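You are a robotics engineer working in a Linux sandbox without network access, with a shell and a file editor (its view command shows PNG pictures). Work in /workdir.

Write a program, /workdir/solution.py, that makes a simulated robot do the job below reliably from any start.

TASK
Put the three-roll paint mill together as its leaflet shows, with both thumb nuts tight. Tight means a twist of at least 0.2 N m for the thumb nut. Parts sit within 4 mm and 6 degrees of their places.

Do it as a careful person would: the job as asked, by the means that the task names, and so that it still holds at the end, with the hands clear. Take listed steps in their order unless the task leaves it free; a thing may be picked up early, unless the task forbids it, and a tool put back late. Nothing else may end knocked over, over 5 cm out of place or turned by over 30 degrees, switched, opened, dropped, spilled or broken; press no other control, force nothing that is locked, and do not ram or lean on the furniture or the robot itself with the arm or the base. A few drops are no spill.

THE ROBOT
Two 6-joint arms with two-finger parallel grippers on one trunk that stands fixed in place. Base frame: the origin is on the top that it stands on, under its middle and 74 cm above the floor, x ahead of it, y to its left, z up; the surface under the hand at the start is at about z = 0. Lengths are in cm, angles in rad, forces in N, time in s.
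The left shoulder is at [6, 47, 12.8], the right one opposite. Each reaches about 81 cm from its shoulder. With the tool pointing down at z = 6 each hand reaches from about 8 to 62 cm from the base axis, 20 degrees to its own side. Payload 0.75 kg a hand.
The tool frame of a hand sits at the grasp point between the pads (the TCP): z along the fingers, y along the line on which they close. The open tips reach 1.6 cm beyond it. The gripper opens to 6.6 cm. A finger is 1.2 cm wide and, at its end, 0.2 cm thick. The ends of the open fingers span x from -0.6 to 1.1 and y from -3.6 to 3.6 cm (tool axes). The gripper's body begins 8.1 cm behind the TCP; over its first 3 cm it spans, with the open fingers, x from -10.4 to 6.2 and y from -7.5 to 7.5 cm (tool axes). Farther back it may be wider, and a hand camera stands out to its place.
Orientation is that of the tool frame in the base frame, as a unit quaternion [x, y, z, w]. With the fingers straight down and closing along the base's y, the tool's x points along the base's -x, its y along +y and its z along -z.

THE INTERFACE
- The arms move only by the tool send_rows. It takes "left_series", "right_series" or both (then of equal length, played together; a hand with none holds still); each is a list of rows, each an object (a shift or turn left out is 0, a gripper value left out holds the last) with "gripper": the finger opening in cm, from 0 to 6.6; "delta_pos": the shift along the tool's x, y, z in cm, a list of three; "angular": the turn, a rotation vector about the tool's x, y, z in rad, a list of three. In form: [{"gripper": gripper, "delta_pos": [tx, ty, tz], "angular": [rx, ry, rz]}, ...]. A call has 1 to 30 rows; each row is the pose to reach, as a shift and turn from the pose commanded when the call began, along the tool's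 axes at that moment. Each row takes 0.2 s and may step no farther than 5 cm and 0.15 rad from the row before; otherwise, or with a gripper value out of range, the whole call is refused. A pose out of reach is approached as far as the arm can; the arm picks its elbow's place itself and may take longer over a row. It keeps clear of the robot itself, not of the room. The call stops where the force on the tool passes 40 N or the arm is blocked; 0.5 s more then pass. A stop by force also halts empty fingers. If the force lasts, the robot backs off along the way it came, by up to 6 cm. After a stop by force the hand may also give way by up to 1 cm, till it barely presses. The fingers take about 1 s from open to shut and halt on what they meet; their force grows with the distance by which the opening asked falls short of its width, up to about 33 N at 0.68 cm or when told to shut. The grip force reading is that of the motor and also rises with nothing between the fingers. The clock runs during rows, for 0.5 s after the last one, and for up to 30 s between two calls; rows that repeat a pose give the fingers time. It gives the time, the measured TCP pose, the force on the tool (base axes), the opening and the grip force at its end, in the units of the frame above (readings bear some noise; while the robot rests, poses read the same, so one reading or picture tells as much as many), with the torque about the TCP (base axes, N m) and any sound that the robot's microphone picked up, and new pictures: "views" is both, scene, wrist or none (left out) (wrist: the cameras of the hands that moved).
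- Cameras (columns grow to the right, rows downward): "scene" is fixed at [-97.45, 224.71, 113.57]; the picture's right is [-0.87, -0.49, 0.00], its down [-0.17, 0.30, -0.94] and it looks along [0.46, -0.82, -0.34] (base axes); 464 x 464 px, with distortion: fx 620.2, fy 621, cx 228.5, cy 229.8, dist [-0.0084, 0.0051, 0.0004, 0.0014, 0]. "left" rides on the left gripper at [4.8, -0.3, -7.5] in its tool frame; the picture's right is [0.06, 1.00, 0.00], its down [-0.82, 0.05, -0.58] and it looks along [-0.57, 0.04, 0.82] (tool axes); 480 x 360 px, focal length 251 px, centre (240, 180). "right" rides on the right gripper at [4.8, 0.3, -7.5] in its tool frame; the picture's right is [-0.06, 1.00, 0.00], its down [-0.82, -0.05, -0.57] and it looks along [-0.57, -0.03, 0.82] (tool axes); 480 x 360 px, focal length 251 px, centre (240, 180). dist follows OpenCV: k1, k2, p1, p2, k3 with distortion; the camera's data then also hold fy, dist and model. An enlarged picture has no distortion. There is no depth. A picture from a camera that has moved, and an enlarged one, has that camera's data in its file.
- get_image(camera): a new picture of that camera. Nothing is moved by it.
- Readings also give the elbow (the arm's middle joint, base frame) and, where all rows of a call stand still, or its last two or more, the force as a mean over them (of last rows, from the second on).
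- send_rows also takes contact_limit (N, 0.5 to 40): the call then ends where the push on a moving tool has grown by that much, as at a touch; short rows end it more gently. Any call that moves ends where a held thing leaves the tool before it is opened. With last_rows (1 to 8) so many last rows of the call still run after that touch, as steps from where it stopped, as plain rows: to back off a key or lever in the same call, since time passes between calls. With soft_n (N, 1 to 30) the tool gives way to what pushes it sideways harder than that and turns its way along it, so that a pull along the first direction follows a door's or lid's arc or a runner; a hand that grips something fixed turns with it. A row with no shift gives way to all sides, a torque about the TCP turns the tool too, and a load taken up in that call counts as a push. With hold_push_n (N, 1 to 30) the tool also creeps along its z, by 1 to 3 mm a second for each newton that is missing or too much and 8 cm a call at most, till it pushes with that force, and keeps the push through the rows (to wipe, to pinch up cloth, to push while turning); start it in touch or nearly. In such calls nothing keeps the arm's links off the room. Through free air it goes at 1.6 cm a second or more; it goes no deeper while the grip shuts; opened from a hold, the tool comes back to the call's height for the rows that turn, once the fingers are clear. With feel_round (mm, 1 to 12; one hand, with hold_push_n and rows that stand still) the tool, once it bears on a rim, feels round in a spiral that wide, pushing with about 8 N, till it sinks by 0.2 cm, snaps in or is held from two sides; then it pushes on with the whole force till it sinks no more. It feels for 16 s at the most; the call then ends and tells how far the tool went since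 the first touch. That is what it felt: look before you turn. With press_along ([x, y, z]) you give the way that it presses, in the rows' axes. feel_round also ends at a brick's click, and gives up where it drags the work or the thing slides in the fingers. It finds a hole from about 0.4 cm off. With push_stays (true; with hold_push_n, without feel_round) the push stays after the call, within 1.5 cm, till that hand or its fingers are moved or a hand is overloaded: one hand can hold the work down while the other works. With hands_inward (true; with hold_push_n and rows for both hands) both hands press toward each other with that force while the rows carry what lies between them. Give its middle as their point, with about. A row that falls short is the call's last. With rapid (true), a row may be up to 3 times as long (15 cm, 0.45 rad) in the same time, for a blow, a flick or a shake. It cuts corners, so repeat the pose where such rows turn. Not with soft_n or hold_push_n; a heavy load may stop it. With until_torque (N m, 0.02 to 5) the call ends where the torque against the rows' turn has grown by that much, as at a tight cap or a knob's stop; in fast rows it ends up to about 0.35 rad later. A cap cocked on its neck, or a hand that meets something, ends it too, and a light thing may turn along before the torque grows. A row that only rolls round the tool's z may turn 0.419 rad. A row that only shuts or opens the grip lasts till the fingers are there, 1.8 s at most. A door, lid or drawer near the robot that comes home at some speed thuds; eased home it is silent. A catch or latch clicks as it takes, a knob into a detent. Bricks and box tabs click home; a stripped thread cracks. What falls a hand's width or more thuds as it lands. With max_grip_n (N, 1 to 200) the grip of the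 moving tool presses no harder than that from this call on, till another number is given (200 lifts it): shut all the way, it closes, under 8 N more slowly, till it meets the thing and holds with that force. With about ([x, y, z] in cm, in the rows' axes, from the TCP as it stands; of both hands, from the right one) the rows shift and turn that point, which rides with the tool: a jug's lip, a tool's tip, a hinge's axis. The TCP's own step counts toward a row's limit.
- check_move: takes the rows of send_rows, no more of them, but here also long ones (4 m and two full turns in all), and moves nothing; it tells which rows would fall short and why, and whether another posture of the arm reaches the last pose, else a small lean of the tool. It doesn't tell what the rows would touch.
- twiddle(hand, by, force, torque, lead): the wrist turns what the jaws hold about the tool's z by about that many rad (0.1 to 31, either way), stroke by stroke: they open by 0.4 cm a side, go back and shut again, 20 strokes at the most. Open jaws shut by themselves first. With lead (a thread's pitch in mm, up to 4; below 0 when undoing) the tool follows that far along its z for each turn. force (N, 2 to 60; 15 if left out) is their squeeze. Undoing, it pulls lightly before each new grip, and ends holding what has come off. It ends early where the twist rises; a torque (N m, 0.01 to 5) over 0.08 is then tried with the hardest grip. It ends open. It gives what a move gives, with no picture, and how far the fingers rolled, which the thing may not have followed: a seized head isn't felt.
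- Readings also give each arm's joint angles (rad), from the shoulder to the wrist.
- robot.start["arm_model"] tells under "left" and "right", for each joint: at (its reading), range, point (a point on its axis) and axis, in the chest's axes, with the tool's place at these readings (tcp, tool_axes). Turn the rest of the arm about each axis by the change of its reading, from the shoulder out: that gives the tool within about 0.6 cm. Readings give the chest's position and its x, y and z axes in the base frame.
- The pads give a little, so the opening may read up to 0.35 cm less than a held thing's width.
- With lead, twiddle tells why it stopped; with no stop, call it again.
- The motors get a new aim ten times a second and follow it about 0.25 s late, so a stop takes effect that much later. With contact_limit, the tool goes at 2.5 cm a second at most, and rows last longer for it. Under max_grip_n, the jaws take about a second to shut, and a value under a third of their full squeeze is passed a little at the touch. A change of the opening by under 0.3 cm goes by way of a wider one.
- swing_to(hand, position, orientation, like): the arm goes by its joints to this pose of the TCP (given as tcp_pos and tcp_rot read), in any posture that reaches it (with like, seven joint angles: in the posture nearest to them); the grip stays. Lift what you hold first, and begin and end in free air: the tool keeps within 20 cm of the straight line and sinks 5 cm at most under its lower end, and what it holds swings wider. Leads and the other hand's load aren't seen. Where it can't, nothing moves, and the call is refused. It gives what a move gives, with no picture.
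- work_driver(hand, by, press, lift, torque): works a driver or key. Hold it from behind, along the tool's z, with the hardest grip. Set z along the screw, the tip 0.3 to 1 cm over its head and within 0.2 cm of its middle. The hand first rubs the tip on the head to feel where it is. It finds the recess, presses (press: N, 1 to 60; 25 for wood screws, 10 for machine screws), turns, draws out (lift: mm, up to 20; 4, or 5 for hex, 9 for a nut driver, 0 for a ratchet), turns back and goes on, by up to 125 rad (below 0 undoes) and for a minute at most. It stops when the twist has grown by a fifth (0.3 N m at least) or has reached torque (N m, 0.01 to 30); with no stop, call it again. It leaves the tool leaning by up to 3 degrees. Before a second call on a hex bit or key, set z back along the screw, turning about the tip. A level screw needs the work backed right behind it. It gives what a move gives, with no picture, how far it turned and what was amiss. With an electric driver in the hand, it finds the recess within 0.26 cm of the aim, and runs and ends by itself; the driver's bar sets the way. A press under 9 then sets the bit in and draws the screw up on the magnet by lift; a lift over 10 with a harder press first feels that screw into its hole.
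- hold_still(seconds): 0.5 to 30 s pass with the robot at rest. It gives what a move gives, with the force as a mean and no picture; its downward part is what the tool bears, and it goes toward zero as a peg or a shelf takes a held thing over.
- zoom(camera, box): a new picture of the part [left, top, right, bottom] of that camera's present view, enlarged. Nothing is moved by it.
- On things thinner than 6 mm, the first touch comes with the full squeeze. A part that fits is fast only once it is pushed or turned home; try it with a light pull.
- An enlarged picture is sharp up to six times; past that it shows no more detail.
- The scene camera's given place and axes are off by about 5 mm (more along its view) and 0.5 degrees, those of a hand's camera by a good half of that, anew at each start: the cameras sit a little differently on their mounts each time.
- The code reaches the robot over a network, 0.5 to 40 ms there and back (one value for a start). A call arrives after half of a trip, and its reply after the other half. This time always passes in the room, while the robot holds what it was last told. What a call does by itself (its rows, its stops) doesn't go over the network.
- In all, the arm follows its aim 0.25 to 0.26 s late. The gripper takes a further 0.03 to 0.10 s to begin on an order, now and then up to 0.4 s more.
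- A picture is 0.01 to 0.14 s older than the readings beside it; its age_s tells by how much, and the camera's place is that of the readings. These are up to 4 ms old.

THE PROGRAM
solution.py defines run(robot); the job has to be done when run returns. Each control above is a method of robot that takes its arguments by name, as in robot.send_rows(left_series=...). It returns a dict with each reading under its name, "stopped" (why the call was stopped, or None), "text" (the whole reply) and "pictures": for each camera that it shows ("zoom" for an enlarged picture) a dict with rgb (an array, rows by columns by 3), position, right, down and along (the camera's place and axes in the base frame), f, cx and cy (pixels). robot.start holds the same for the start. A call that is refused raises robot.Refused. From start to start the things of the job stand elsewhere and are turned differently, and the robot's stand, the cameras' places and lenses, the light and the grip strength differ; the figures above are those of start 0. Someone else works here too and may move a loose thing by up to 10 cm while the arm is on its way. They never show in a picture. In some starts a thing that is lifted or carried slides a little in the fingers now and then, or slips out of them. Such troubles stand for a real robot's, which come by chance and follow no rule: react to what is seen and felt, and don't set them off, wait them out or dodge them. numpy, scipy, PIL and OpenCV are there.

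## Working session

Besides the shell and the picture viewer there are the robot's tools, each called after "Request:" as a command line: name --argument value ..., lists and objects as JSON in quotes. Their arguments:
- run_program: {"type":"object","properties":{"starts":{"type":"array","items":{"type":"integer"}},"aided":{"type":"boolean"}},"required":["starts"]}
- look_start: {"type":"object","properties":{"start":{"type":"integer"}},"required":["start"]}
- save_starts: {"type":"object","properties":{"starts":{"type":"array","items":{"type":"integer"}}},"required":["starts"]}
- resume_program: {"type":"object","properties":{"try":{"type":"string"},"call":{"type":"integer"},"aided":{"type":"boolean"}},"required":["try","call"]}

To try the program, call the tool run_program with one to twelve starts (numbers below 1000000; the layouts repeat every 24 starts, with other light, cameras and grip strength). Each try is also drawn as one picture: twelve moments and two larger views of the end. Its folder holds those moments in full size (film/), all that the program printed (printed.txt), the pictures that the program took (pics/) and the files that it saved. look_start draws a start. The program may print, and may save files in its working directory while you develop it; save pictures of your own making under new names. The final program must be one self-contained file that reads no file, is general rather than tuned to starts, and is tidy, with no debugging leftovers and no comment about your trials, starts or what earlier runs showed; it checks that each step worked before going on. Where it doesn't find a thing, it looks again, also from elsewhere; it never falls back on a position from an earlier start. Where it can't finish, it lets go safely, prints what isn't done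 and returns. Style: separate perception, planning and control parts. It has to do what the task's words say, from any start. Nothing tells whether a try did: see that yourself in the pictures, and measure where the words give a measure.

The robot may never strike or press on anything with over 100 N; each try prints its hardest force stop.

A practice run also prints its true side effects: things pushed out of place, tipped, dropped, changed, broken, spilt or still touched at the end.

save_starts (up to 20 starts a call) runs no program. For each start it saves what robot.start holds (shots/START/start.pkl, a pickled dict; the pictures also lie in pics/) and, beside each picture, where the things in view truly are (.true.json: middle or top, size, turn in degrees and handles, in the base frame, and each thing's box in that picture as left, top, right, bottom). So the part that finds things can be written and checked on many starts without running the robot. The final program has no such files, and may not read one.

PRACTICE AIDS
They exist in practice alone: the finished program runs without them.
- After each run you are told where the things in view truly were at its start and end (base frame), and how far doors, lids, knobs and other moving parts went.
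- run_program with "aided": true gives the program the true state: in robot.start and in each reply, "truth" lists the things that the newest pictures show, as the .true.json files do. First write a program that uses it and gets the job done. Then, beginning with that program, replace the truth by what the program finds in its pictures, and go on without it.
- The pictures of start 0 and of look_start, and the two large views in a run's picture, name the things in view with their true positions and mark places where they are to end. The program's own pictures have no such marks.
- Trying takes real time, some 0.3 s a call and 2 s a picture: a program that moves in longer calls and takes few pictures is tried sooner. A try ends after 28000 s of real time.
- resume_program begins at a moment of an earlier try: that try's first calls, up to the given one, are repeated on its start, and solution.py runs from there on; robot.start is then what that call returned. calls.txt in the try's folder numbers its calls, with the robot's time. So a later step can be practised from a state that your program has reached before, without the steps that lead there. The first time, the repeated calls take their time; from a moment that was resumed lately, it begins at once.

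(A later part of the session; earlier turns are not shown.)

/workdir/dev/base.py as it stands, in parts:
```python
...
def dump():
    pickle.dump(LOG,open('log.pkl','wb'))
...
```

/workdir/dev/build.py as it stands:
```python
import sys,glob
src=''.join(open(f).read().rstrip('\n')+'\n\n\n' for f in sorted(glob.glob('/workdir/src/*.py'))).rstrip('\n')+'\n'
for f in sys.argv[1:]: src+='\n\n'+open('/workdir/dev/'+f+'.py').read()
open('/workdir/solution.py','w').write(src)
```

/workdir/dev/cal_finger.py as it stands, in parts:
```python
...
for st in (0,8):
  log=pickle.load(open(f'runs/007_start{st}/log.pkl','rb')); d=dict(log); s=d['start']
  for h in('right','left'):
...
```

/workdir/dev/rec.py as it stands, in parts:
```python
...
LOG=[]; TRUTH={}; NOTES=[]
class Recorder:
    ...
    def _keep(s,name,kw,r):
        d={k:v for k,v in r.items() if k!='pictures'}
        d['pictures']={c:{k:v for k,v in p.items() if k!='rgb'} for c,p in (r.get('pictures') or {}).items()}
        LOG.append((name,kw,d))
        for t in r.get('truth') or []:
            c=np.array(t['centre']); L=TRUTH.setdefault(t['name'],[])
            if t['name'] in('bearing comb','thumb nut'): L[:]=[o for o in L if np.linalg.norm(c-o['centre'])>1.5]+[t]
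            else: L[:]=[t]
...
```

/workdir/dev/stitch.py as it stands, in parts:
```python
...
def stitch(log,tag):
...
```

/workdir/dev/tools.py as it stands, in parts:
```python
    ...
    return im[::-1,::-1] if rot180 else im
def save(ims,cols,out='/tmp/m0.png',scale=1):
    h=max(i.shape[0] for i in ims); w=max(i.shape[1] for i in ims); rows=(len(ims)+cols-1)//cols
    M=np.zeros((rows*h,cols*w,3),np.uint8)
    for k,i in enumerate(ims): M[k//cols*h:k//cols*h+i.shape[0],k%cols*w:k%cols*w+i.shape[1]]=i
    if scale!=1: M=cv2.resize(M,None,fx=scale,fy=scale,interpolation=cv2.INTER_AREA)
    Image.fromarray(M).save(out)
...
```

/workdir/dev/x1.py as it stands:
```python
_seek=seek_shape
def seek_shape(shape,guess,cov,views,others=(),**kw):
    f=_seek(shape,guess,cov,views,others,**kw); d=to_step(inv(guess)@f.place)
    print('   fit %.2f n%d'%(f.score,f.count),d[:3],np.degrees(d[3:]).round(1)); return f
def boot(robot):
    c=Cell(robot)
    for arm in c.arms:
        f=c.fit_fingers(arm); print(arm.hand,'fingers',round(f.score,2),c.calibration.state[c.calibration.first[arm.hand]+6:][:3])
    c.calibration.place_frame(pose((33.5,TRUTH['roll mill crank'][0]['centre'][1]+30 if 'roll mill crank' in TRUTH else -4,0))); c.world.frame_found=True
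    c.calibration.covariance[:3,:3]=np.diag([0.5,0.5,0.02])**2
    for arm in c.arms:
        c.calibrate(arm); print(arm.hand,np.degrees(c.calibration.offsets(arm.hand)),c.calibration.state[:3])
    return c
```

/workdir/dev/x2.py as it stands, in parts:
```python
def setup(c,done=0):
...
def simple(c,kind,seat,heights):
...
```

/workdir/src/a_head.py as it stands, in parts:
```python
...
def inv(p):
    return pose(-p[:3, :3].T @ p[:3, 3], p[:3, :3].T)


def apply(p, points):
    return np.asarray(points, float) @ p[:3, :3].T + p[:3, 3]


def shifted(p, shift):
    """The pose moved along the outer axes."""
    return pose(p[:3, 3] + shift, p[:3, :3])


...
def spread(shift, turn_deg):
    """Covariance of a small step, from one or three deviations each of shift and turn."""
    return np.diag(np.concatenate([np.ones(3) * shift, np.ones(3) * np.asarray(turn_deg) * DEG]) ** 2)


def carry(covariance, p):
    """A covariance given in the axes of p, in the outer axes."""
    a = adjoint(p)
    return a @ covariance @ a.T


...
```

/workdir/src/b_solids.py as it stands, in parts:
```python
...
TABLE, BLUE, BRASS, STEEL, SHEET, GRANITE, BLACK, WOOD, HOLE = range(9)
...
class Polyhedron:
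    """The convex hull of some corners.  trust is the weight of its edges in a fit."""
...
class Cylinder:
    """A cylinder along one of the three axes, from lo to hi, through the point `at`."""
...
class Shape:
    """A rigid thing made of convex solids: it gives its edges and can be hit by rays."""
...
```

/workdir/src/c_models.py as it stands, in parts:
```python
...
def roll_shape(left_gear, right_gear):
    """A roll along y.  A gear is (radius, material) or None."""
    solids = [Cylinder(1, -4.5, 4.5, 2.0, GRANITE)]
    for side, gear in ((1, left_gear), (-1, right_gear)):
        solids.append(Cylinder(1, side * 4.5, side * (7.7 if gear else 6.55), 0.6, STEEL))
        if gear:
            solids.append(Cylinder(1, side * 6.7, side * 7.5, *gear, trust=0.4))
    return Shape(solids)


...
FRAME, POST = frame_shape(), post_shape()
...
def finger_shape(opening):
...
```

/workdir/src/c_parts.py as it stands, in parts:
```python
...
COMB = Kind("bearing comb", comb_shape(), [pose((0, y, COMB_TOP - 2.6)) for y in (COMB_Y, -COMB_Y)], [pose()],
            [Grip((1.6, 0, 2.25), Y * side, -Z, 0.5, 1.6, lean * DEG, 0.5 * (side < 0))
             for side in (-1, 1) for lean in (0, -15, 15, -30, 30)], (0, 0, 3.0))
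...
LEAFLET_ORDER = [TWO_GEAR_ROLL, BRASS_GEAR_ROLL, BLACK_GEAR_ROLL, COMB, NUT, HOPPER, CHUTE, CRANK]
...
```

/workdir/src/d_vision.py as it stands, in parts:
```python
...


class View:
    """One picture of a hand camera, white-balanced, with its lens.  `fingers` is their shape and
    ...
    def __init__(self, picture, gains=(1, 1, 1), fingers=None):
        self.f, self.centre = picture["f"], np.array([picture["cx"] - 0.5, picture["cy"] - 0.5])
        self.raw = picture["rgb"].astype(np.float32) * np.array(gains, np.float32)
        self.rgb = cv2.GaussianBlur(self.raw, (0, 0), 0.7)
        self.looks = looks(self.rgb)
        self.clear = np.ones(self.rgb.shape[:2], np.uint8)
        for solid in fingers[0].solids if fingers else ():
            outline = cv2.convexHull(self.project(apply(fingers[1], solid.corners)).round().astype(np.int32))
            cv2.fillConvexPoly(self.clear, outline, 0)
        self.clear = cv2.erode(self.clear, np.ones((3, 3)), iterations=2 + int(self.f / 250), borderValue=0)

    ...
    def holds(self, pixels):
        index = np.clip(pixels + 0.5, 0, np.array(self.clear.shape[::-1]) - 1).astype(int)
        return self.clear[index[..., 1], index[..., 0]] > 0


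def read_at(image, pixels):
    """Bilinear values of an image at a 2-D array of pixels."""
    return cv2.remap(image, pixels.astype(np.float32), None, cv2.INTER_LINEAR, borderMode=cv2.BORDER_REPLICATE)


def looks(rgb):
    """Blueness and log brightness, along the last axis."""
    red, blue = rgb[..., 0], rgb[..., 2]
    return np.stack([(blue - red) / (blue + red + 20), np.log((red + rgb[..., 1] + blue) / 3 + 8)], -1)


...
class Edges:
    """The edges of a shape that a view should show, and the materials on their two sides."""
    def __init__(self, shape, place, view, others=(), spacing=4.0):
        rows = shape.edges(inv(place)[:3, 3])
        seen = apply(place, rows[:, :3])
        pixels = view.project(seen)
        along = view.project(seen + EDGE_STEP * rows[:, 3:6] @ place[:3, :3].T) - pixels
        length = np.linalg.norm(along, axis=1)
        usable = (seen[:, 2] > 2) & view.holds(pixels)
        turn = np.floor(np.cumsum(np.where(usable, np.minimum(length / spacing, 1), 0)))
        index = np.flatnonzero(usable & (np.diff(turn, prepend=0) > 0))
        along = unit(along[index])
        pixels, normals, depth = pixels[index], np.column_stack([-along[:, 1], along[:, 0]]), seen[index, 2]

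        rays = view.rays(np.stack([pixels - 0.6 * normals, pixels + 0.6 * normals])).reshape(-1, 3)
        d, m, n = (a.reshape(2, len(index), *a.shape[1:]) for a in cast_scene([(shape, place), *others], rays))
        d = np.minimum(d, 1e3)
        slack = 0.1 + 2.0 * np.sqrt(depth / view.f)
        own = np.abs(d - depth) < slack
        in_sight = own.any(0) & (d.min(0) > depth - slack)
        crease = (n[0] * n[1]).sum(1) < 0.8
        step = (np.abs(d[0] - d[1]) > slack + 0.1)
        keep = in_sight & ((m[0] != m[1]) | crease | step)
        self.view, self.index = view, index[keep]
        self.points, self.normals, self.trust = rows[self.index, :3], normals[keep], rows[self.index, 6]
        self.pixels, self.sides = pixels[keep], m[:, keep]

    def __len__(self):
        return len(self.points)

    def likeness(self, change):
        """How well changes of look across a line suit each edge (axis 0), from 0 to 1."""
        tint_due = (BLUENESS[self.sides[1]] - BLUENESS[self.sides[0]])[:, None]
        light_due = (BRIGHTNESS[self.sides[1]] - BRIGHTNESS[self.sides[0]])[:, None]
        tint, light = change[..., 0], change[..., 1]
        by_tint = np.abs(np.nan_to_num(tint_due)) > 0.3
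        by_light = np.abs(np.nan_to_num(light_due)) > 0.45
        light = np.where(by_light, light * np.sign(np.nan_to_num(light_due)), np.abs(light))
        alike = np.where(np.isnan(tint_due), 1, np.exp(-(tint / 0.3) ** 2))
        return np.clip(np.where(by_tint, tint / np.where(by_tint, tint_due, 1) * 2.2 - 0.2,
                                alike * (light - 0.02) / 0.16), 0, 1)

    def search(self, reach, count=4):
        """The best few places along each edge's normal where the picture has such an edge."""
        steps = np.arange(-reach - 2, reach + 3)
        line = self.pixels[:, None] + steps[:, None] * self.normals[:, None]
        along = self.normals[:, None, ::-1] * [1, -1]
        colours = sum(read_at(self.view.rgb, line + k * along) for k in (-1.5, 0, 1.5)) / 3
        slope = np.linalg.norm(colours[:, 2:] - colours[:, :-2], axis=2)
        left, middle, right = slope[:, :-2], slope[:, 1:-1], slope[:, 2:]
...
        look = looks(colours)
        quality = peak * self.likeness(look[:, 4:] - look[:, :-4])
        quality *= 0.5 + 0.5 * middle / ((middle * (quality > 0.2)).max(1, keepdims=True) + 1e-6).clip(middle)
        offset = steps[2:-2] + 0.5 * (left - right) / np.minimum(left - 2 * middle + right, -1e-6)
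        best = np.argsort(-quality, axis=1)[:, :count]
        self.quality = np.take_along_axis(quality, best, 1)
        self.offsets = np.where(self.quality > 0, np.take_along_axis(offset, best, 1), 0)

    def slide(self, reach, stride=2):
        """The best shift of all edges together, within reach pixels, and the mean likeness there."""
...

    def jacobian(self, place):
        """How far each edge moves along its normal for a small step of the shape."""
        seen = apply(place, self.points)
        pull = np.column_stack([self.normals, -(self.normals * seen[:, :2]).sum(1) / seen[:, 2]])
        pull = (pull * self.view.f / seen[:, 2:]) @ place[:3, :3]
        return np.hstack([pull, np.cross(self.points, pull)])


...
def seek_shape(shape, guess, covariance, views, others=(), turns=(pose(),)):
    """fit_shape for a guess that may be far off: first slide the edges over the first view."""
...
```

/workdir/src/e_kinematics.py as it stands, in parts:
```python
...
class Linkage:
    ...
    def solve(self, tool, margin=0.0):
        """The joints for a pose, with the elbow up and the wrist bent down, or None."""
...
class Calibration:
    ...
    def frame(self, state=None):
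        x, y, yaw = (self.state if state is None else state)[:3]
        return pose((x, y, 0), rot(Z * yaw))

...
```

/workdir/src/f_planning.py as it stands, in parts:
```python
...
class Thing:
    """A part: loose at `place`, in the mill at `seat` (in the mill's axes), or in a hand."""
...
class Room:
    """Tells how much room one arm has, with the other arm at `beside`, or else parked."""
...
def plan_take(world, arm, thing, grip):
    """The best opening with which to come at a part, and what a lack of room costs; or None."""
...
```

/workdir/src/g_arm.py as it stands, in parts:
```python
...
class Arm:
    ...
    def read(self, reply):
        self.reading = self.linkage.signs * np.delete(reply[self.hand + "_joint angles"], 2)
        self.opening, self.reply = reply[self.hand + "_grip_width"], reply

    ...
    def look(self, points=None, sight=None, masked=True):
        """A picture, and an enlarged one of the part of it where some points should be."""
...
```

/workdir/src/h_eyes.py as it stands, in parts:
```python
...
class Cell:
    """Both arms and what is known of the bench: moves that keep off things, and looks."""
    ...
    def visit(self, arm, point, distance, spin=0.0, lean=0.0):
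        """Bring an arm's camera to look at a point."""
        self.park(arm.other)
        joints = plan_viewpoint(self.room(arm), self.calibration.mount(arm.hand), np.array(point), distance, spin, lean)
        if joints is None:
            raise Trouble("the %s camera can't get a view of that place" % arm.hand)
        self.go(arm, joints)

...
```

```bash
cd /workdir && cat >> dev/rec.py <<'E'
def checkpoint(c,tag):
    w=c.world; base=getattr(c,'base',0)
    pickle.dump(dict(start=c.start0,state=c.calibration.state,cov=c.calibration.covariance,post=w.post,leaf=w.leaflet.corners,truth=TRUTH,
        things=[(t.kind.name,t.place,t.seat,t.held) for t in w.things],arms=[(a.slack,a.reply,w.things.index(a.held) if a.held else None,a.in_hand) for a in c.arms],call=len(LOG)-1+base),open(f'ck_{tag}.pkl','wb'))
    print('checkpoint',tag,'call',len(LOG)-1+base)
def restore(robot,path):
    d=pickle.load(open('/workdir/runs/'+path,'rb')); robot.start=d['start']; c=Cell(robot); c.start0=d['start']; c.base=d['call']; w=c.world
    c.calibration.state,c.calibration.covariance=d['state'],d['cov']; w.post=d['post']; w.frame_found=True; w.leaflet=Shape([Polyhedron(d['leaf'],TABLE,0)]); TRUTH.update(d['truth'])
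    for n,p,s,h in d['things']:
        t=Thing([k for k in LEAFLET_ORDER if k.name==n][0],p); t.seat,t.held=s,h; w.things.append(t)
    for a,(sl,rep,h,ih) in zip(c.arms,d['arms']): a.slack=sl; a.read(rep); a.held=None if h is None else w.things[h]; a.in_hand=ih
    return c
E
sed -i 's/^    c=Cell(robot)$/    c=Cell(robot); c.start0=robot.start/' dev/x1.py
cat > dev/x3.py <<'E'
def quiet(f,*a):
    import io,contextlib
    with contextlib.redirect_stdout(io.StringIO()): return f(*a)
@recorded
def run(robot):
    c=quiet(boot,robot)
    c.visit(c.right,(35,-28,0),40); c.right.look(); c.visit(c.right,(15,-25,0),40); c.right.look()
    setup(c)
    for kind in LEAFLET_ORDER[:3]: quiet(simple,c,kind,kind.seats[0],(5.5,3.3,2.0,-0.3))
    checkpoint(c,'rolls')
    for seat in COMB.seats: simple(c,COMB,seat,(2.2,1.0,-0.3))
    checkpoint(c,'combs')
E
python3 dev/build.py rec x1 x2 x3 && python3 -c "import solution"
```

```text
(no output)
```

Request:
run_program --starts '[0]' --aided true

```text
start 0: the program ran to its end; ended at 190 s after 149 calls; force stops 0; side effects: none; picture: runs/013_start0/film.png
truly, at the start (base frame, cm): two-gear roll middle [34.9, 17.5, 3.4], turned -90.0 degrees; brass-gear roll middle [16.3, 6.5, 2.3], turned -59.0 degrees; black-gear roll middle [20.3, 23.2, 2.0], turned -116.0 degrees; bearing comb middle [14.8, -24.5, 1.9], turned -96.0 degrees; bearing comb middle [46.4, -25.5, 1.9], turned -5.0 degrees; steel hopper middle [33.6, -22.6, 2.0], turned -108.0 degrees; steel apron chute middle [45.0, -43.0, 0.9], turned 86.0 degrees; roll mill crank middle [33.4, -34.0, 5.1], turned 90.0 degrees; thumb nut middle [49.7, -2.7, 0.8], turned 137.0 degrees; thumb nut middle [25.7, -23.3, 0.8], turned 88.0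 degrees; piston middle [32.4, 32.5, 4.1], turned -90.0 degrees; palm knob middle [23.9, 34.0, 1.2], turned 90.0 degrees; steel barrel middle [33.4, 40.5, 3.1], turned -90.0 degrees; leaflet middle [64.8, -10.5, 13.3], turned -90.0 degrees; brass screw cap middle [24.4, 41.0, 0.8], turned 90.0 degrees
truly, at the end (base frame, cm): two-gear roll middle [33.4, -4.1, 7.3], turned -90.0 degrees; brass-gear roll middle [37.5, -4.4, 7.3], turned -90.0 degrees; black-gear roll middle [29.3, -3.7, 11.3], turned -90.0 degrees; bearing comb middle [14.8, -24.5, 1.9], turned -96.0 degrees; bearing comb middle [46.4, -25.5, 1.9], turned -5.0 degrees; steel hopper middle [33.6, -22.6, 2.0], turned -108.0 degrees; steel apron chute middle [45.0, -43.0, 0.9], turned 86.0 degrees; roll mill crank middle [33.4, -34.0, 5.1], turned 90.0 degrees; thumb nut middle [49.7, -2.7, 0.8], turned 137.0 degrees; thumb nut middle [25.7, -23.3, 0.8], turned 88.0 degrees; piston middle [32.4, 32.5, 4.1], turned -90.0 degrees; leaflet middle [64.8, -10.5, 13.3], turned -90.0 degrees; palm knob middle [23.9, 34.0, 1.2], turned 90.0 degrees
checkpoint rolls call 149
Traceback (most recent call last):
  File "solution.py", line 1225, in run
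    try: f(Recorder(robot))
         ~^^^^^^^^^^^^^^^^^
  File "solution.py", line 1331, in run
    for seat in COMB.seats: simple(c,COMB,seat,(2.2,1.0,-0.3))
                            ~~~~~~^^^^^^^^^^^^^^^^^^^^^^^^^^^^
  File "solution.py", line 1313, in simple
    tr=take(c,th,seat); arm=tr.arm; goal,way=bring(c,tr)
  File "solution.py", line 1284, in take
    tr=plan_transfer(c.world,c.arms,th,seat); arm,grip=tr.arm,tr.grip
                                                       ^^^^^^
AttributeError: 'NoneType' object has no attribute 'arm'

cpu 5
```

```bash
cd /workdir && cat > dev/off.py <<'E'
import glob,pickle,json,sys,os,time
for _f in sorted(glob.glob('/workdir/src/*.py'))+['/workdir/dev/rec.py']: exec(compile(open(_f).read(),_f,'exec'))
from PIL import Image
class Run:
    def __init__(s,name):
        s.dir=glob.glob(f'/workdir/runs/{name}*')[0]; s.log,s.notes=pickle.load(open(s.dir+'/log.pkl','rb'))
        s.files=sorted(glob.glob(s.dir+'/pics/*.png'),key=lambda f:int(os.path.basename(f).split('_')[0]))
        s.files=[f for f in s.files if not os.path.basename(f).startswith('000')]
        s.index={}; k=0
        for i,(n,kw,r) in enumerate(s.log):
            if i==0: continue
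            for c in sorted(r['pictures']): s.index[i,c]=s.files[k] if k<len(s.files) else None; k+=1
    def pic(s,i):
        c,p=list(s.log[i][2]['pictures'].items())[0]; return dict(p,rgb=np.array(Image.open(s.index[i,c]).convert('RGB')))
    def reply(s,i):
        r=dict(s.log[i][2]); r['pictures']={c:dict(p,rgb=np.array(Image.open(s.index[i,c] if i else f'{s.dir}/pics/000_{c}.png').convert('RGB'))) for c,p in r['pictures'].items()}; return r
    def truth(s,i,name): return [(t['centre'],t['yaw'],t['tilt']) for t in s.log[i][2].get('truth') or [] if name in t['name']]
def draw(view,items,others=(),scale=1,rot180=True):
    im=np.clip(view.raw,0,255).astype(np.uint8)
    if scale!=1: im=cv2.resize(im,None,fx=scale,fy=scale,interpolation=cv2.INTER_CUBIC)
    for k,(shape,place) in enumerate(items):
        e=Edges(shape,place,view,list(others)+[x for j,x in enumerate(items) if j!=k])
        if not len(e): continue
        e.search(3)
        ok=((e.quality>0.3)&(np.abs(e.offsets)<1.3)).any(1)
        for p,o in zip(e.pixels,ok):
            cv2.circle(im,tuple(int(round(v)) for v in ((p+0.5)*scale-0.5)*8),8,(0,255,0) if o else (255,0,0),-1,cv2.LINE_AA,3)
    return np.ascontiguousarray(im[::-1,::-1]) if rot180 else im
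def save(ims,cols,out='/tmp/m0.png',scale=1):
    h=max(i.shape[0] for i in ims); w=max(i.shape[1] for i in ims); rows=(len(ims)+cols-1)//cols
    M=np.zeros((rows*h,cols*w,3),np.uint8)
    for k,i in enumerate(ims): M[k//cols*h:k//cols*h+i.shape[0],k%cols*w:k%cols*w+i.shape[1]]=i
    if scale!=1: M=cv2.resize(M,None,fx=scale,fy=scale,interpolation=cv2.INTER_AREA)
    Image.fromarray(M).save(out)
def show(R,calls,cols=3,scale=1):
    ims=[]
    for i in calls:
        im=np.ascontiguousarray(R.pic(i)['rgb'][::-1,::-1]); cv2.putText(im,str(i),(5,20),0,0.7,(255,0,0),2); ims.append(im)
    save(ims,cols,scale=scale)
KINDS={k.name:k for k in LEAFLET_ORDER}
E
cat > /tmp/t2.py <<'E'
exec(open('/workdir/dev/off.py').read())
R=Run('013')
for i in range(112,150):
    n,kw,r=R.log[i]
    if n=='get_image': print(i,R.truth(i,'black'),R.index[i,kw['camera']][-14:])
    elif n=='send_rows' and i>135: print(i,r['left_tcp_pos'],r['left_wrist_force'],r['left_grip_width'])
show(R,[i for i in range(125,150) if R.log[i][0]=='get_image'][-6:],scale=0.8)
E
python3 /tmp/t2.py
```

```text
112 [([20.3, 23.2, 2.0], -116.0, 0)] /132_right.png
116 [([20.3, 23.2, 2.0], -116.0, 0)] s/137_left.png
124 [([20.4, 23.4, 6.6], -116.0, 12)] s/146_left.png
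128 [([28.9, -1.8, 17.8], -88.0, 22)] s/151_left.png
130 [([28.9, -1.8, 17.8], -87.0, 22)] s/153_left.png
135 [([29.3, -3.6, 14.1], -90.0, 22)] s/158_left.png
136 [29.4, -3.52, 14.47] [0.7, -4.2, -0.5] 3.92
137 [29.44, -3.44, 14.19] [0.7, -2.9, -0.7] 3.92
138 [29.43, -3.36, 13.94] [-2.7, 7.0, -4.0] 3.92
139 [([29.4, -3.5, 12.6], -90.0, 22)] s/162_left.png
140 [29.45, -3.66, 12.67] [0.1, -1.3, 8.6] 3.92
141 [([29.4, -3.8, 11.3], -91.0, 23)] s/164_left.png
142 [29.4, -3.7, 12.66] [-4.3, 0.4, 16.2] 3.92
143 [([29.4, -3.8, 11.3], -91.0, 24)] s/167_left.png
144 [29.38, -4.02, 12.51] [-6.5, 4.0, 26.2] 3.96
145 [([29.3, -4.1, 11.3], -90.0, 26)] s/169_left.png
146 [30.2, -3.59, 9.96] [0.6, -0.4, 7.0] 4.61
147 [26.08, -3.66, 17.68] [0.1, 2.5, -3.7] 4.54
148 [26.07, -3.74, 17.8] [0.2, 2.0, -3.0] 6.59
149 [([29.3, -3.7, 11.3], -90.0, 13)] s/173_left.png
```

```bash
cd /workdir && ls runs/013_start0/pics | grep png | tr '\n' ' ' | cut -c1-400; python3 - <<'E'
exec(open('/workdir/dev/off.py').read())
R=Run('013'); print(len(R.files),len(R.index)); print([(i,n) for i,(n,kw,r) in enumerate(R.log) if r['pictures']][:14])
E
```

```text
000_left.png 000_right.png 000_scene.png 001_left.png 002_zoom.png 003_right.png 004_zoom.png 008_left.png 010_left.png 014_left.png 018_left.png 021_left.png 025_right.png 027_right.png 031_right.png 035_right.png 038_right.png 040_right.png 043_right.png 049_left.png 050_zoom.png 059_left.png 060_zoom.png 064_left.png 065_zoom.png 066_left.png 071_left.png 075_left.png 077_left.png 079_left.png 
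55 55
[(0, 'start'), (1, 'get_image'), (2, 'zoom'), (3, 'get_image'), (4, 'zoom'), (7, 'get_image'), (9, 'get_image'), (12, 'get_image'), (15, 'get_image'), (17, 'get_image'), (20, 'get_image'), (22, 'get_image'), (25, 'get_image'), (28, 'get_image')]
```

```bash
cd /workdir && cat > /tmp/t2.py <<'E'
exec(open('/workdir/dev/off.py').read())
R=Run('012'); ims=[]
for i,tag,n in R.notes:
    if tag=='held':
        k=KINDS[n['kind']]; fing=(finger_shape(round(n['opening'],1)),inv(n['M']))
        v=View(R.pic(i-1),fingers=fing); im=draw(v,[(k.shape,n['place'])]); im[v.clear[::-1,::-1]==0]//=2; ims.append(im)
save(ims[0::2]+ims[1::2],3)
E
python3 /tmp/t2.py
```

```text
(no output)
```

View /tmp/m0.png

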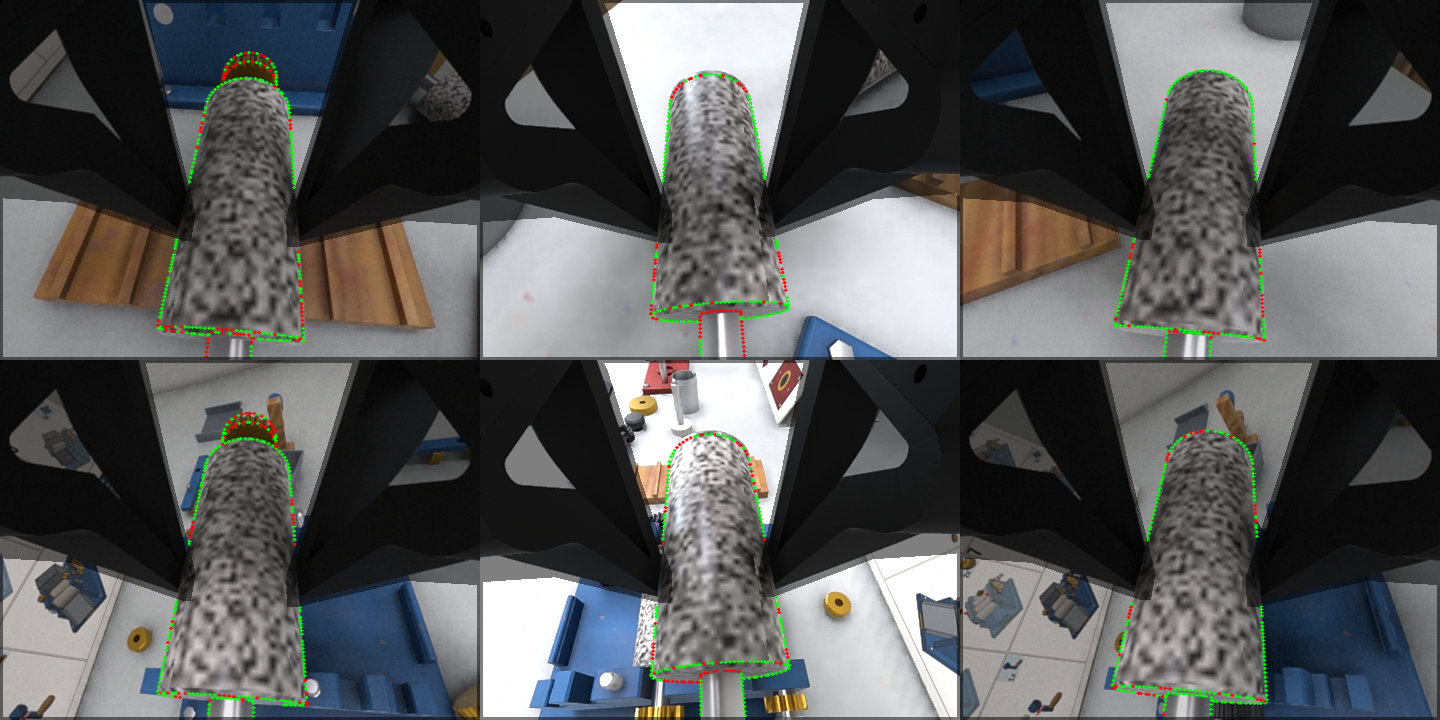

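```bash
cd /workdir && cat > /tmp/t3.py <<'E'
exec(open('/workdir/dev/off.py').read())
sys.path.insert(0,'/workdir/dev'); from stitch import stitch
log=pickle.load(open('runs/006_start0/log.pkl','rb'))
ims=[stitch(log,t)['rgb'][::-1,::-1] for t in ('two1','blk0')]
print(ims[0].shape)
save(ims,2,scale=0.6)
class Fake: pass
r=Fake(); c=restore(r,'013_start0/ck_rolls.pkl')
th=[t for t in c.world.things if t.kind is COMB][0]
for g in COMB.grips[5:7]:
    print(plan_take(c.world,c.right,th,g))
    for seat in COMB.seats:
        room=Room(c.world,c.right,2.1,without=[th]); T=c.calibration.frame()@seat@g.tool
        print([round(room(c.right.linkage.solve(shifted(T,Z*h))),2) for h in (0,.1,.3,1)])
E
python3 /tmp/t3.py
```

```text
(720, 960, 3)
(3.6, 0.0)
[np.float64(-0.12), np.float64(-0.1), np.float64(0.08), np.float64(0.77)]
[np.float64(0.24), np.float64(0.24), np.float64(0.24), np.float64(0.91)]
(3.6, 0.0)
[np.float64(-0.12), np.float64(-0.12), np.float64(-0.1), np.float64(0.56)]
[np.float64(0.24), np.float64(0.24), np.float64(0.24), np.float64(0.67)]
```

View /tmp/m0.png

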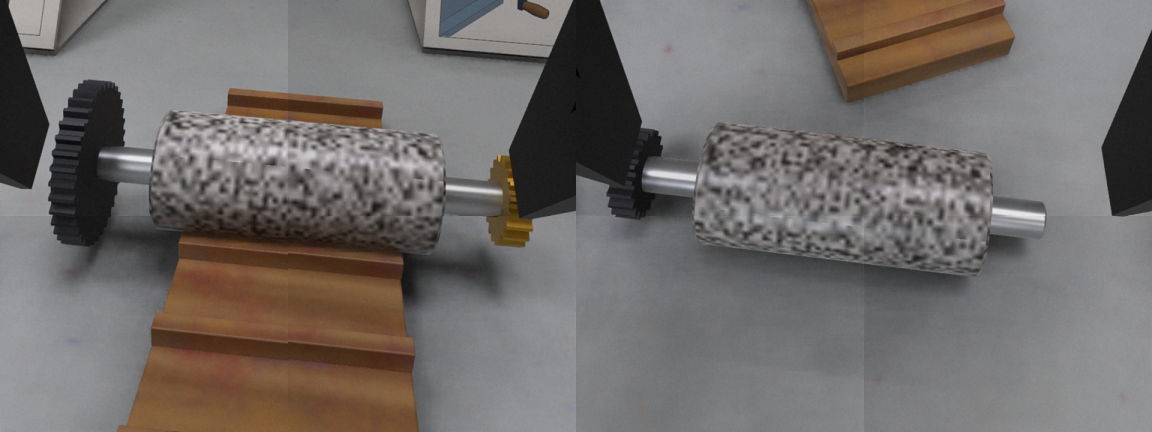

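```bash
cd /workdir && python3 - <<'E'
p='/workdir/src/d_vision.py'; s=open(p).read()
a=s.index('        crease = '); b=s.index('    def jacobian')
s=s[:a]+'''        crease = (n[0] * n[1]).sum(1) < 0.8
        step = np.abs(d[0] - d[1]) > slack + 0.1
        keep = in_sight & ((m[0] != m[1]) | crease | step) & (m != GRANITE).any(0)
        self.view, self.index = view, index[keep]
        self.points, self.normals, self.trust = rows[self.index, :3], normals[keep], rows[self.index, 6]
        self.pixels, m, n = pixels[keep], m[:, keep], n[:, keep]

        # The changes of tint, light and roughness that are due from one side to the other.
        shade = BRIGHTNESS[m] + SHADING * (n @ view.up - 1) * (m != TABLE)
        self.tint_due, self.light_due = (np.nan_to_num(a[1] - a[0])[:, None] for a in (BLUENESS[m], shade))
        self.rough_due = ((m[1] == GRANITE) * 1.0 - (m[0] == GRANITE))[:, None]
        self.own_tint, self.open_side = BLUENESS[m][:, :, None], np.isin(m, (TABLE, HOLE))[:, :, None]
        self.taps = np.arange(-3, 4) if self.rough_due.any() else np.array([-3, 0, 3])
        self.tap_step = np.where(self.rough_due[:, 0] != 0, np.maximum(0.15 * view.f / depth[keep], 1.2), 0.5)

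    def __len__(self):
        return len(self.points)

    def sample(self, pixels):
        """Mean colour and its scatter along each edge's direction (axis 0), at some pixels for each."""
        along = self.tap_step[:, None, None] * self.normals[:, None, ::-1] * [1, -1]
        colours = np.stack([read_at(self.view.rgb, pixels + k * along) for k in self.taps])
        return np.dstack([colours.mean(0), 3 * colours[..., 1].std(0) * np.abs(self.rough_due)])

    def likeness(self, before, after):
        """How well the samples on the two sides of a line suit each edge, from 0 to 1."""
        tint, light = np.moveaxis(looks(np.stack([before, after])), -1, 0)
        rough = np.stack([side[..., 3] / (3 * side[..., 1] + 25) + 0.02 for side in (before, after)])
        astray = np.where(self.open_side, 0, np.maximum(np.abs(tint - self.own_tint) - 0.12, 0))
        tint, light = tint[1] - tint[0], light[1] - light[0]
        tinted = np.abs(self.tint_due) > 0.3
        by_tint = np.where(tinted, 2.2 * tint / np.where(tinted, self.tint_due, 1) - 0.2,
                           self.open_side.any(0) * (np.abs(tint) - 0.1) / 0.15)
        by_light = np.clip((np.abs(light) - 0.02) / 0.16, 0, 1) * np.where(
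            light * np.sign(self.light_due) > 0, 1, np.clip(1.3 - 2 * np.abs(self.light_due), 0, 1))
        by_rough = 1.3 - 2 * (rough[0] / rough[1]) ** self.rough_due
        other_cue = np.where(self.rough_due != 0, by_rough, np.where(tinted, 0, by_light))
        return np.clip(np.maximum(by_tint, other_cue), 0, 1) * np.exp(-(astray ** 2).sum(0) / 0.3 ** 2)

    def search(self, reach, count=4):
        """The best few places along each edge's normal where the picture has such an edge."""
        steps = np.arange(-reach - 2, reach + 3)
        line = self.pixels[:, None] + steps[:, None] * self.normals[:, None]
        samples = self.sample(line)
        slope = np.linalg.norm(samples[:, 2:] - samples[:, :-2], axis=2)
        left, middle, right = slope[:, :-2], slope[:, 1:-1], slope[:, 2:]
        peak = (middle > left) & (middle >= right) & self.view.holds(line[:, 2:-2])
        quality = peak * self.likeness(samples[:, :-4], samples[:, 4:])
        quality *= 0.5 + 0.5 * middle / ((middle * (quality > 0.2)).max(1, keepdims=True) + 1e-6).clip(middle)
        offset = steps[2:-2] + 0.5 * (left - right) / np.minimum(left - 2 * middle + right, -1e-6)
        best = np.argsort(-quality, axis=1)[:, :count]
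        self.quality = np.take_along_axis(quality, best, 1)
        self.offsets = np.where(self.quality > 0, np.take_along_axis(offset, best, 1), 0)

    def slide(self, reach, stride=2):
        """The best shift of all edges together, within reach pixels, and the mean likeness there."""
        steps = np.arange(-reach, reach + 1, stride)
        shifts = np.stack(np.meshgrid(steps, steps), -1).reshape(-1, 2)
        middle, half = self.pixels[:, None] + shifts, stride * self.normals[:, None]
        likeness = self.likeness(self.sample(middle - half), self.sample(middle + half))
        score = self.trust @ (likeness * self.view.holds(middle)) / self.trust.sum()
        return shifts[score.argmax()], score.max()

'''+s[b:]
s=s.replace("""        self.looks = looks(self.rgb)
""","""        self.up = np.array([picture[axis][2] for axis in ("right", "down", "along")])
""")
s=s.replace("-0.6, np.nan])\n","-0.6, np.nan])\nSHADING = 0.45\n",1) if 'SHADING =' not in s else s
open(p,'w').write(s)
p='/workdir/src/c_models.py'; s=open(p).read()
s=s.replace("solids = [Cylinder(1, -4.5, 4.5, 2.0, GRANITE)]","solids = [Cylinder(1, -4.38, 4.38, 2.0, GRANITE), Cylinder(1, -4.5, 4.5, 1.88, GRANITE)]")
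open(p,'w').write(s)
E
sed -n 1,14p src/d_vision.py
cat > /tmp/t2.py <<'E'
exec(open('/workdir/dev/off.py').read())
ims=[]
for name in ('012','013'):
  R=Run(name); k0=0
  for i,tag,n in R.notes:
    if tag=='held':
        k=KINDS[n['kind']]; fing=(finger_shape(round(n['opening'],1)),inv(n['M']))
        vs=[View(R.pic(j),fingers=fing) for j in (i-1,i)]; v=vs[0]
        others=[(FRAME,inv(n['cam'])@n['frame'])]
        g=n['guess']; cov=carry(spread((0.25,0.07,0.15),(1.5,3,1.5)),inv(n['M']@g))
        f=seek_shape(k.shape,g,cov,vs,others)
        t=R.truth(i-1,k.name)[0]; tr=np.array(t[0])-[33.4,-4,0]
        print(name,k.name,'%.2f'%f.score,*[(apply(inv(n['frame'])@n['cam']@p,k.shape.centre)-tr).round(2) for p in (g,n['place'],f.place)],apply(n['M']@f.place,[0,0,0]))
        if name=='012': im=draw(v,[(k.shape,f.place)],others); ims.append(im[30:,100:380])
save(ims[0::2]+ims[1::2],6,scale=0.8)
E
python3 /tmp/t2.py
```

```text
# ======================================================================================
# Perception: fitting shapes to pictures
# ======================================================================================

# What each material looks like: its blueness (B - R) / (B + R), and its log brightness
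# against the table's (nan where it varies too much to tell).
BLUENESS = np.array([0, 0.55, -0.65, 0, 0.06, 0, 0, -0.42, np.nan])
BRIGHTNESS = np.array([0, -0.9, np.nan, np.nan, -0.5, -0.3, -1.7, -0.6, np.nan])
SHADING = 0.45


class View:
    """One picture of a hand camera, white-balanced, with its lens.  `fingers` is their shape and
    pose in the camera: what they cover is left out."""
012 two-gear roll 0.50 [ 0.05  0.04 -0.07] [ 0.05 -0.03 -0.16] [ 0.05 -0.01 -0.07] [-0.49 -0.    0.82]
012 two-gear roll 0.45 [ 0.1  -0.01 -0.  ] [0.06 0.12 0.07] [ 0.06 -0.02  0.06] [-0.52 -0.02  0.84]
012 brass-gear roll 0.54 [ 0.16 -0.16 -0.16] [ 0.15 -0.18  0.  ] [ 0.07 -0.05 -0.  ] [-0.92  0.01  0.68]
012 brass-gear roll 0.32 [ 0.1  -0.16 -0.04] [ 0.1  -0.17 -0.02] [ 0.11 -0.18  0.25] [-0.75  0.01  0.42]
012 black-gear roll 0.57 [ 0.21  0.36 -0.35] [ 0.12  0.21 -0.21] [ 0.08  0.11 -0.2 ] [-0.61 -0.02  0.61]
012 black-gear roll 0.32 [ 0.14  0.08 -0.12] [ 0.07  0.14 -0.02] [ 0.09 -0.3  -0.06] [-0.88 -0.04  0.55]
013 two-gear roll 0.44 [0.03 0.31 0.  ] [ 0.05  0.04 -0.01] [ 0.04 -0.12 -0.01] [-0.85  0.01  0.94]
013 two-gear roll 0.39 [ 0.   -0.01  0.1 ] [-0.03  0.02  0.17] [-0.03  0.03  0.14] [-0.65 -0.01  0.9 ]
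013 brass-gear roll 0.55 [ 0.2  -0.21 -0.18] [ 0.15 -0.17 -0.09] [ 0.08 -0.05 -0.09] [-0.79  0.02  0.87]
013 brass-gear roll 0.33 [ 0.08 -0.15 -0.12] [ 0.08 -0.16 -0.08] [ 0.09 -0.17  0.15] [-0.63  0.02  0.63]
013 black-gear roll 0.39 [ 0.18  0.39 -0.29] [-0.    0.22 -0.44] [-0.15 -0.04 -0.61] [-0.85 -0.14  1.16]
013 black-gear roll 0.40 [ 0.11  0.18 -0.14] [0.05 0.21 0.11] [0.05 0.14 0.11] [-0.58 -0.02  0.84]
```

View /tmp/m0.png

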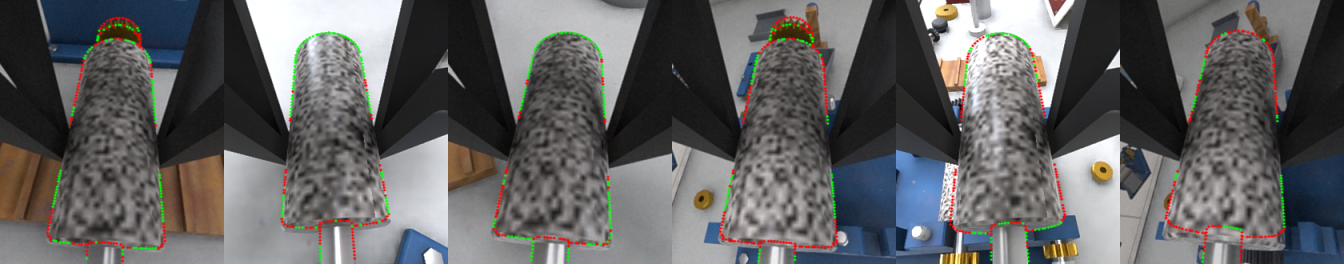

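```bash
cd /workdir && cat > /tmp/t3.py <<'E'
exec(open('/workdir/dev/off.py').read())
R=Run('012'); ims=[]
for i,tag,n in R.notes:
    if tag=='held': ims.append(R.pic(i)['rgb'][::-1,::-1])
save([ims[1],ims[3],ims[5]],3,scale=0.9)
E
python3 /tmp/t3.py
```

```text
(no output)
```

View /tmp/m0.png

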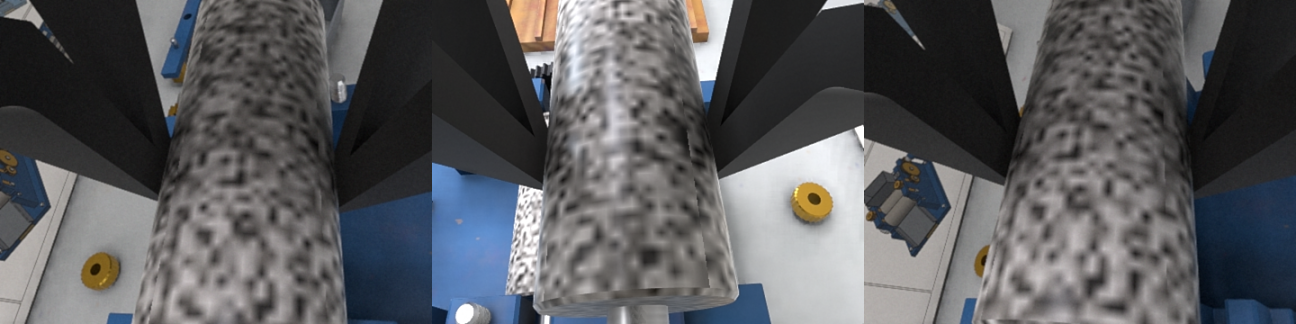

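```bash
cd /workdir && python3 - <<'E'
p='/workdir/src/d_vision.py'; s=open(p).read()
s=s.replace("""        other_cue = np.where(self.rough_due != 0, by_rough, np.where(tinted, 0, by_light))
        return np.clip(np.maximum(by_tint, other_cue), 0, 1) * np.exp(-(astray ** 2).sum(0) / 0.3 ** 2)
""","""        smooth_outside = np.clip(1.7 - 12 * np.where(self.rough_due > 0, rough[0], rough[1]), 0, 1)
        other_cue = np.where(tinted, 0, np.maximum(by_light * smooth_outside, by_rough))
        return np.clip(np.maximum(by_tint, other_cue), 0, 1) * np.exp(-(astray ** 2).sum(0) / 0.3 ** 2)
""")
s=s.replace("np.nan, -0.5, -0.3, -1.7","np.nan, -0.5, np.nan, -1.7")
open(p,'w').write(s)
p='/workdir/src/c_models.py'; s=open(p).read()
s=s.replace("Cylinder(1, -4.5, 4.5, 1.88, GRANITE)]","Cylinder(1, -4.5, 4.5, 1.88, STEEL)]")
open(p,'w').write(s)
E
sed -i 's/vs=\[View(R.pic(j),fingers=fing) for j in (i-1,i)\]/vs=[View(R.pic(j),fingers=fing) for j in (i-1,)]/; s/ims.append(im\[30:,100:380\])/ims.append(im[30:,130:350])/; s/scale=0.8)/scale=1)/' /tmp/t2.py; python3 /tmp/t2.py
```

```text
012 two-gear roll 0.52 [ 0.05  0.04 -0.07] [ 0.05 -0.03 -0.16] [ 0.04 -0.02 -0.06] [-0.49 -0.01  0.81]
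012 two-gear roll 0.53 [ 0.1  -0.01 -0.  ] [0.06 0.12 0.07] [0.04 0.18 0.11] [-0.31 -0.03  0.79]
012 brass-gear roll 0.67 [ 0.16 -0.16 -0.16] [ 0.15 -0.18  0.  ] [ 0.02  0.05 -0.11] [-1.04  0.01  0.77]
012 brass-gear roll 0.49 [ 0.1  -0.16 -0.04] [ 0.1  -0.17 -0.02] [ 0.12 -0.19  0.17] [-0.74  0.01  0.49]
012 black-gear roll 0.70 [ 0.21  0.36 -0.35] [ 0.12  0.21 -0.21] [ 0.08  0.12 -0.2 ] [-0.61 -0.02  0.61]
012 black-gear roll 0.42 [ 0.14  0.08 -0.12] [ 0.07  0.14 -0.02] [ 0.08  0.25 -0.07] [-0.33 -0.05  0.56]
013 two-gear roll 0.58 [0.03 0.31 0.  ] [ 0.05  0.04 -0.01] [0.04 0.05 0.05] [-0.68  0.01  0.88]
013 two-gear roll 0.56 [ 0.   -0.01  0.1 ] [-0.03  0.02  0.17] [-0.04  0.02  0.23] [-0.66  0.01  0.82]
013 brass-gear roll 0.69 [ 0.2  -0.21 -0.18] [ 0.15 -0.17 -0.09] [ 0.03  0.04 -0.15] [-0.89  0.01  0.92]
013 brass-gear roll 0.51 [ 0.08 -0.15 -0.12] [ 0.08 -0.16 -0.08] [ 0.09 -0.18  0.11] [-0.63  0.02  0.67]
013 black-gear roll 0.40 [ 0.18  0.39 -0.29] [-0.    0.22 -0.44] [-0.06  0.2  -0.07] [-0.58 -0.15  0.7 ]
013 black-gear roll 0.53 [ 0.11  0.18 -0.14] [0.05 0.21 0.11] [0.05 0.33 0.1 ] [-0.39 -0.03  0.85]
```

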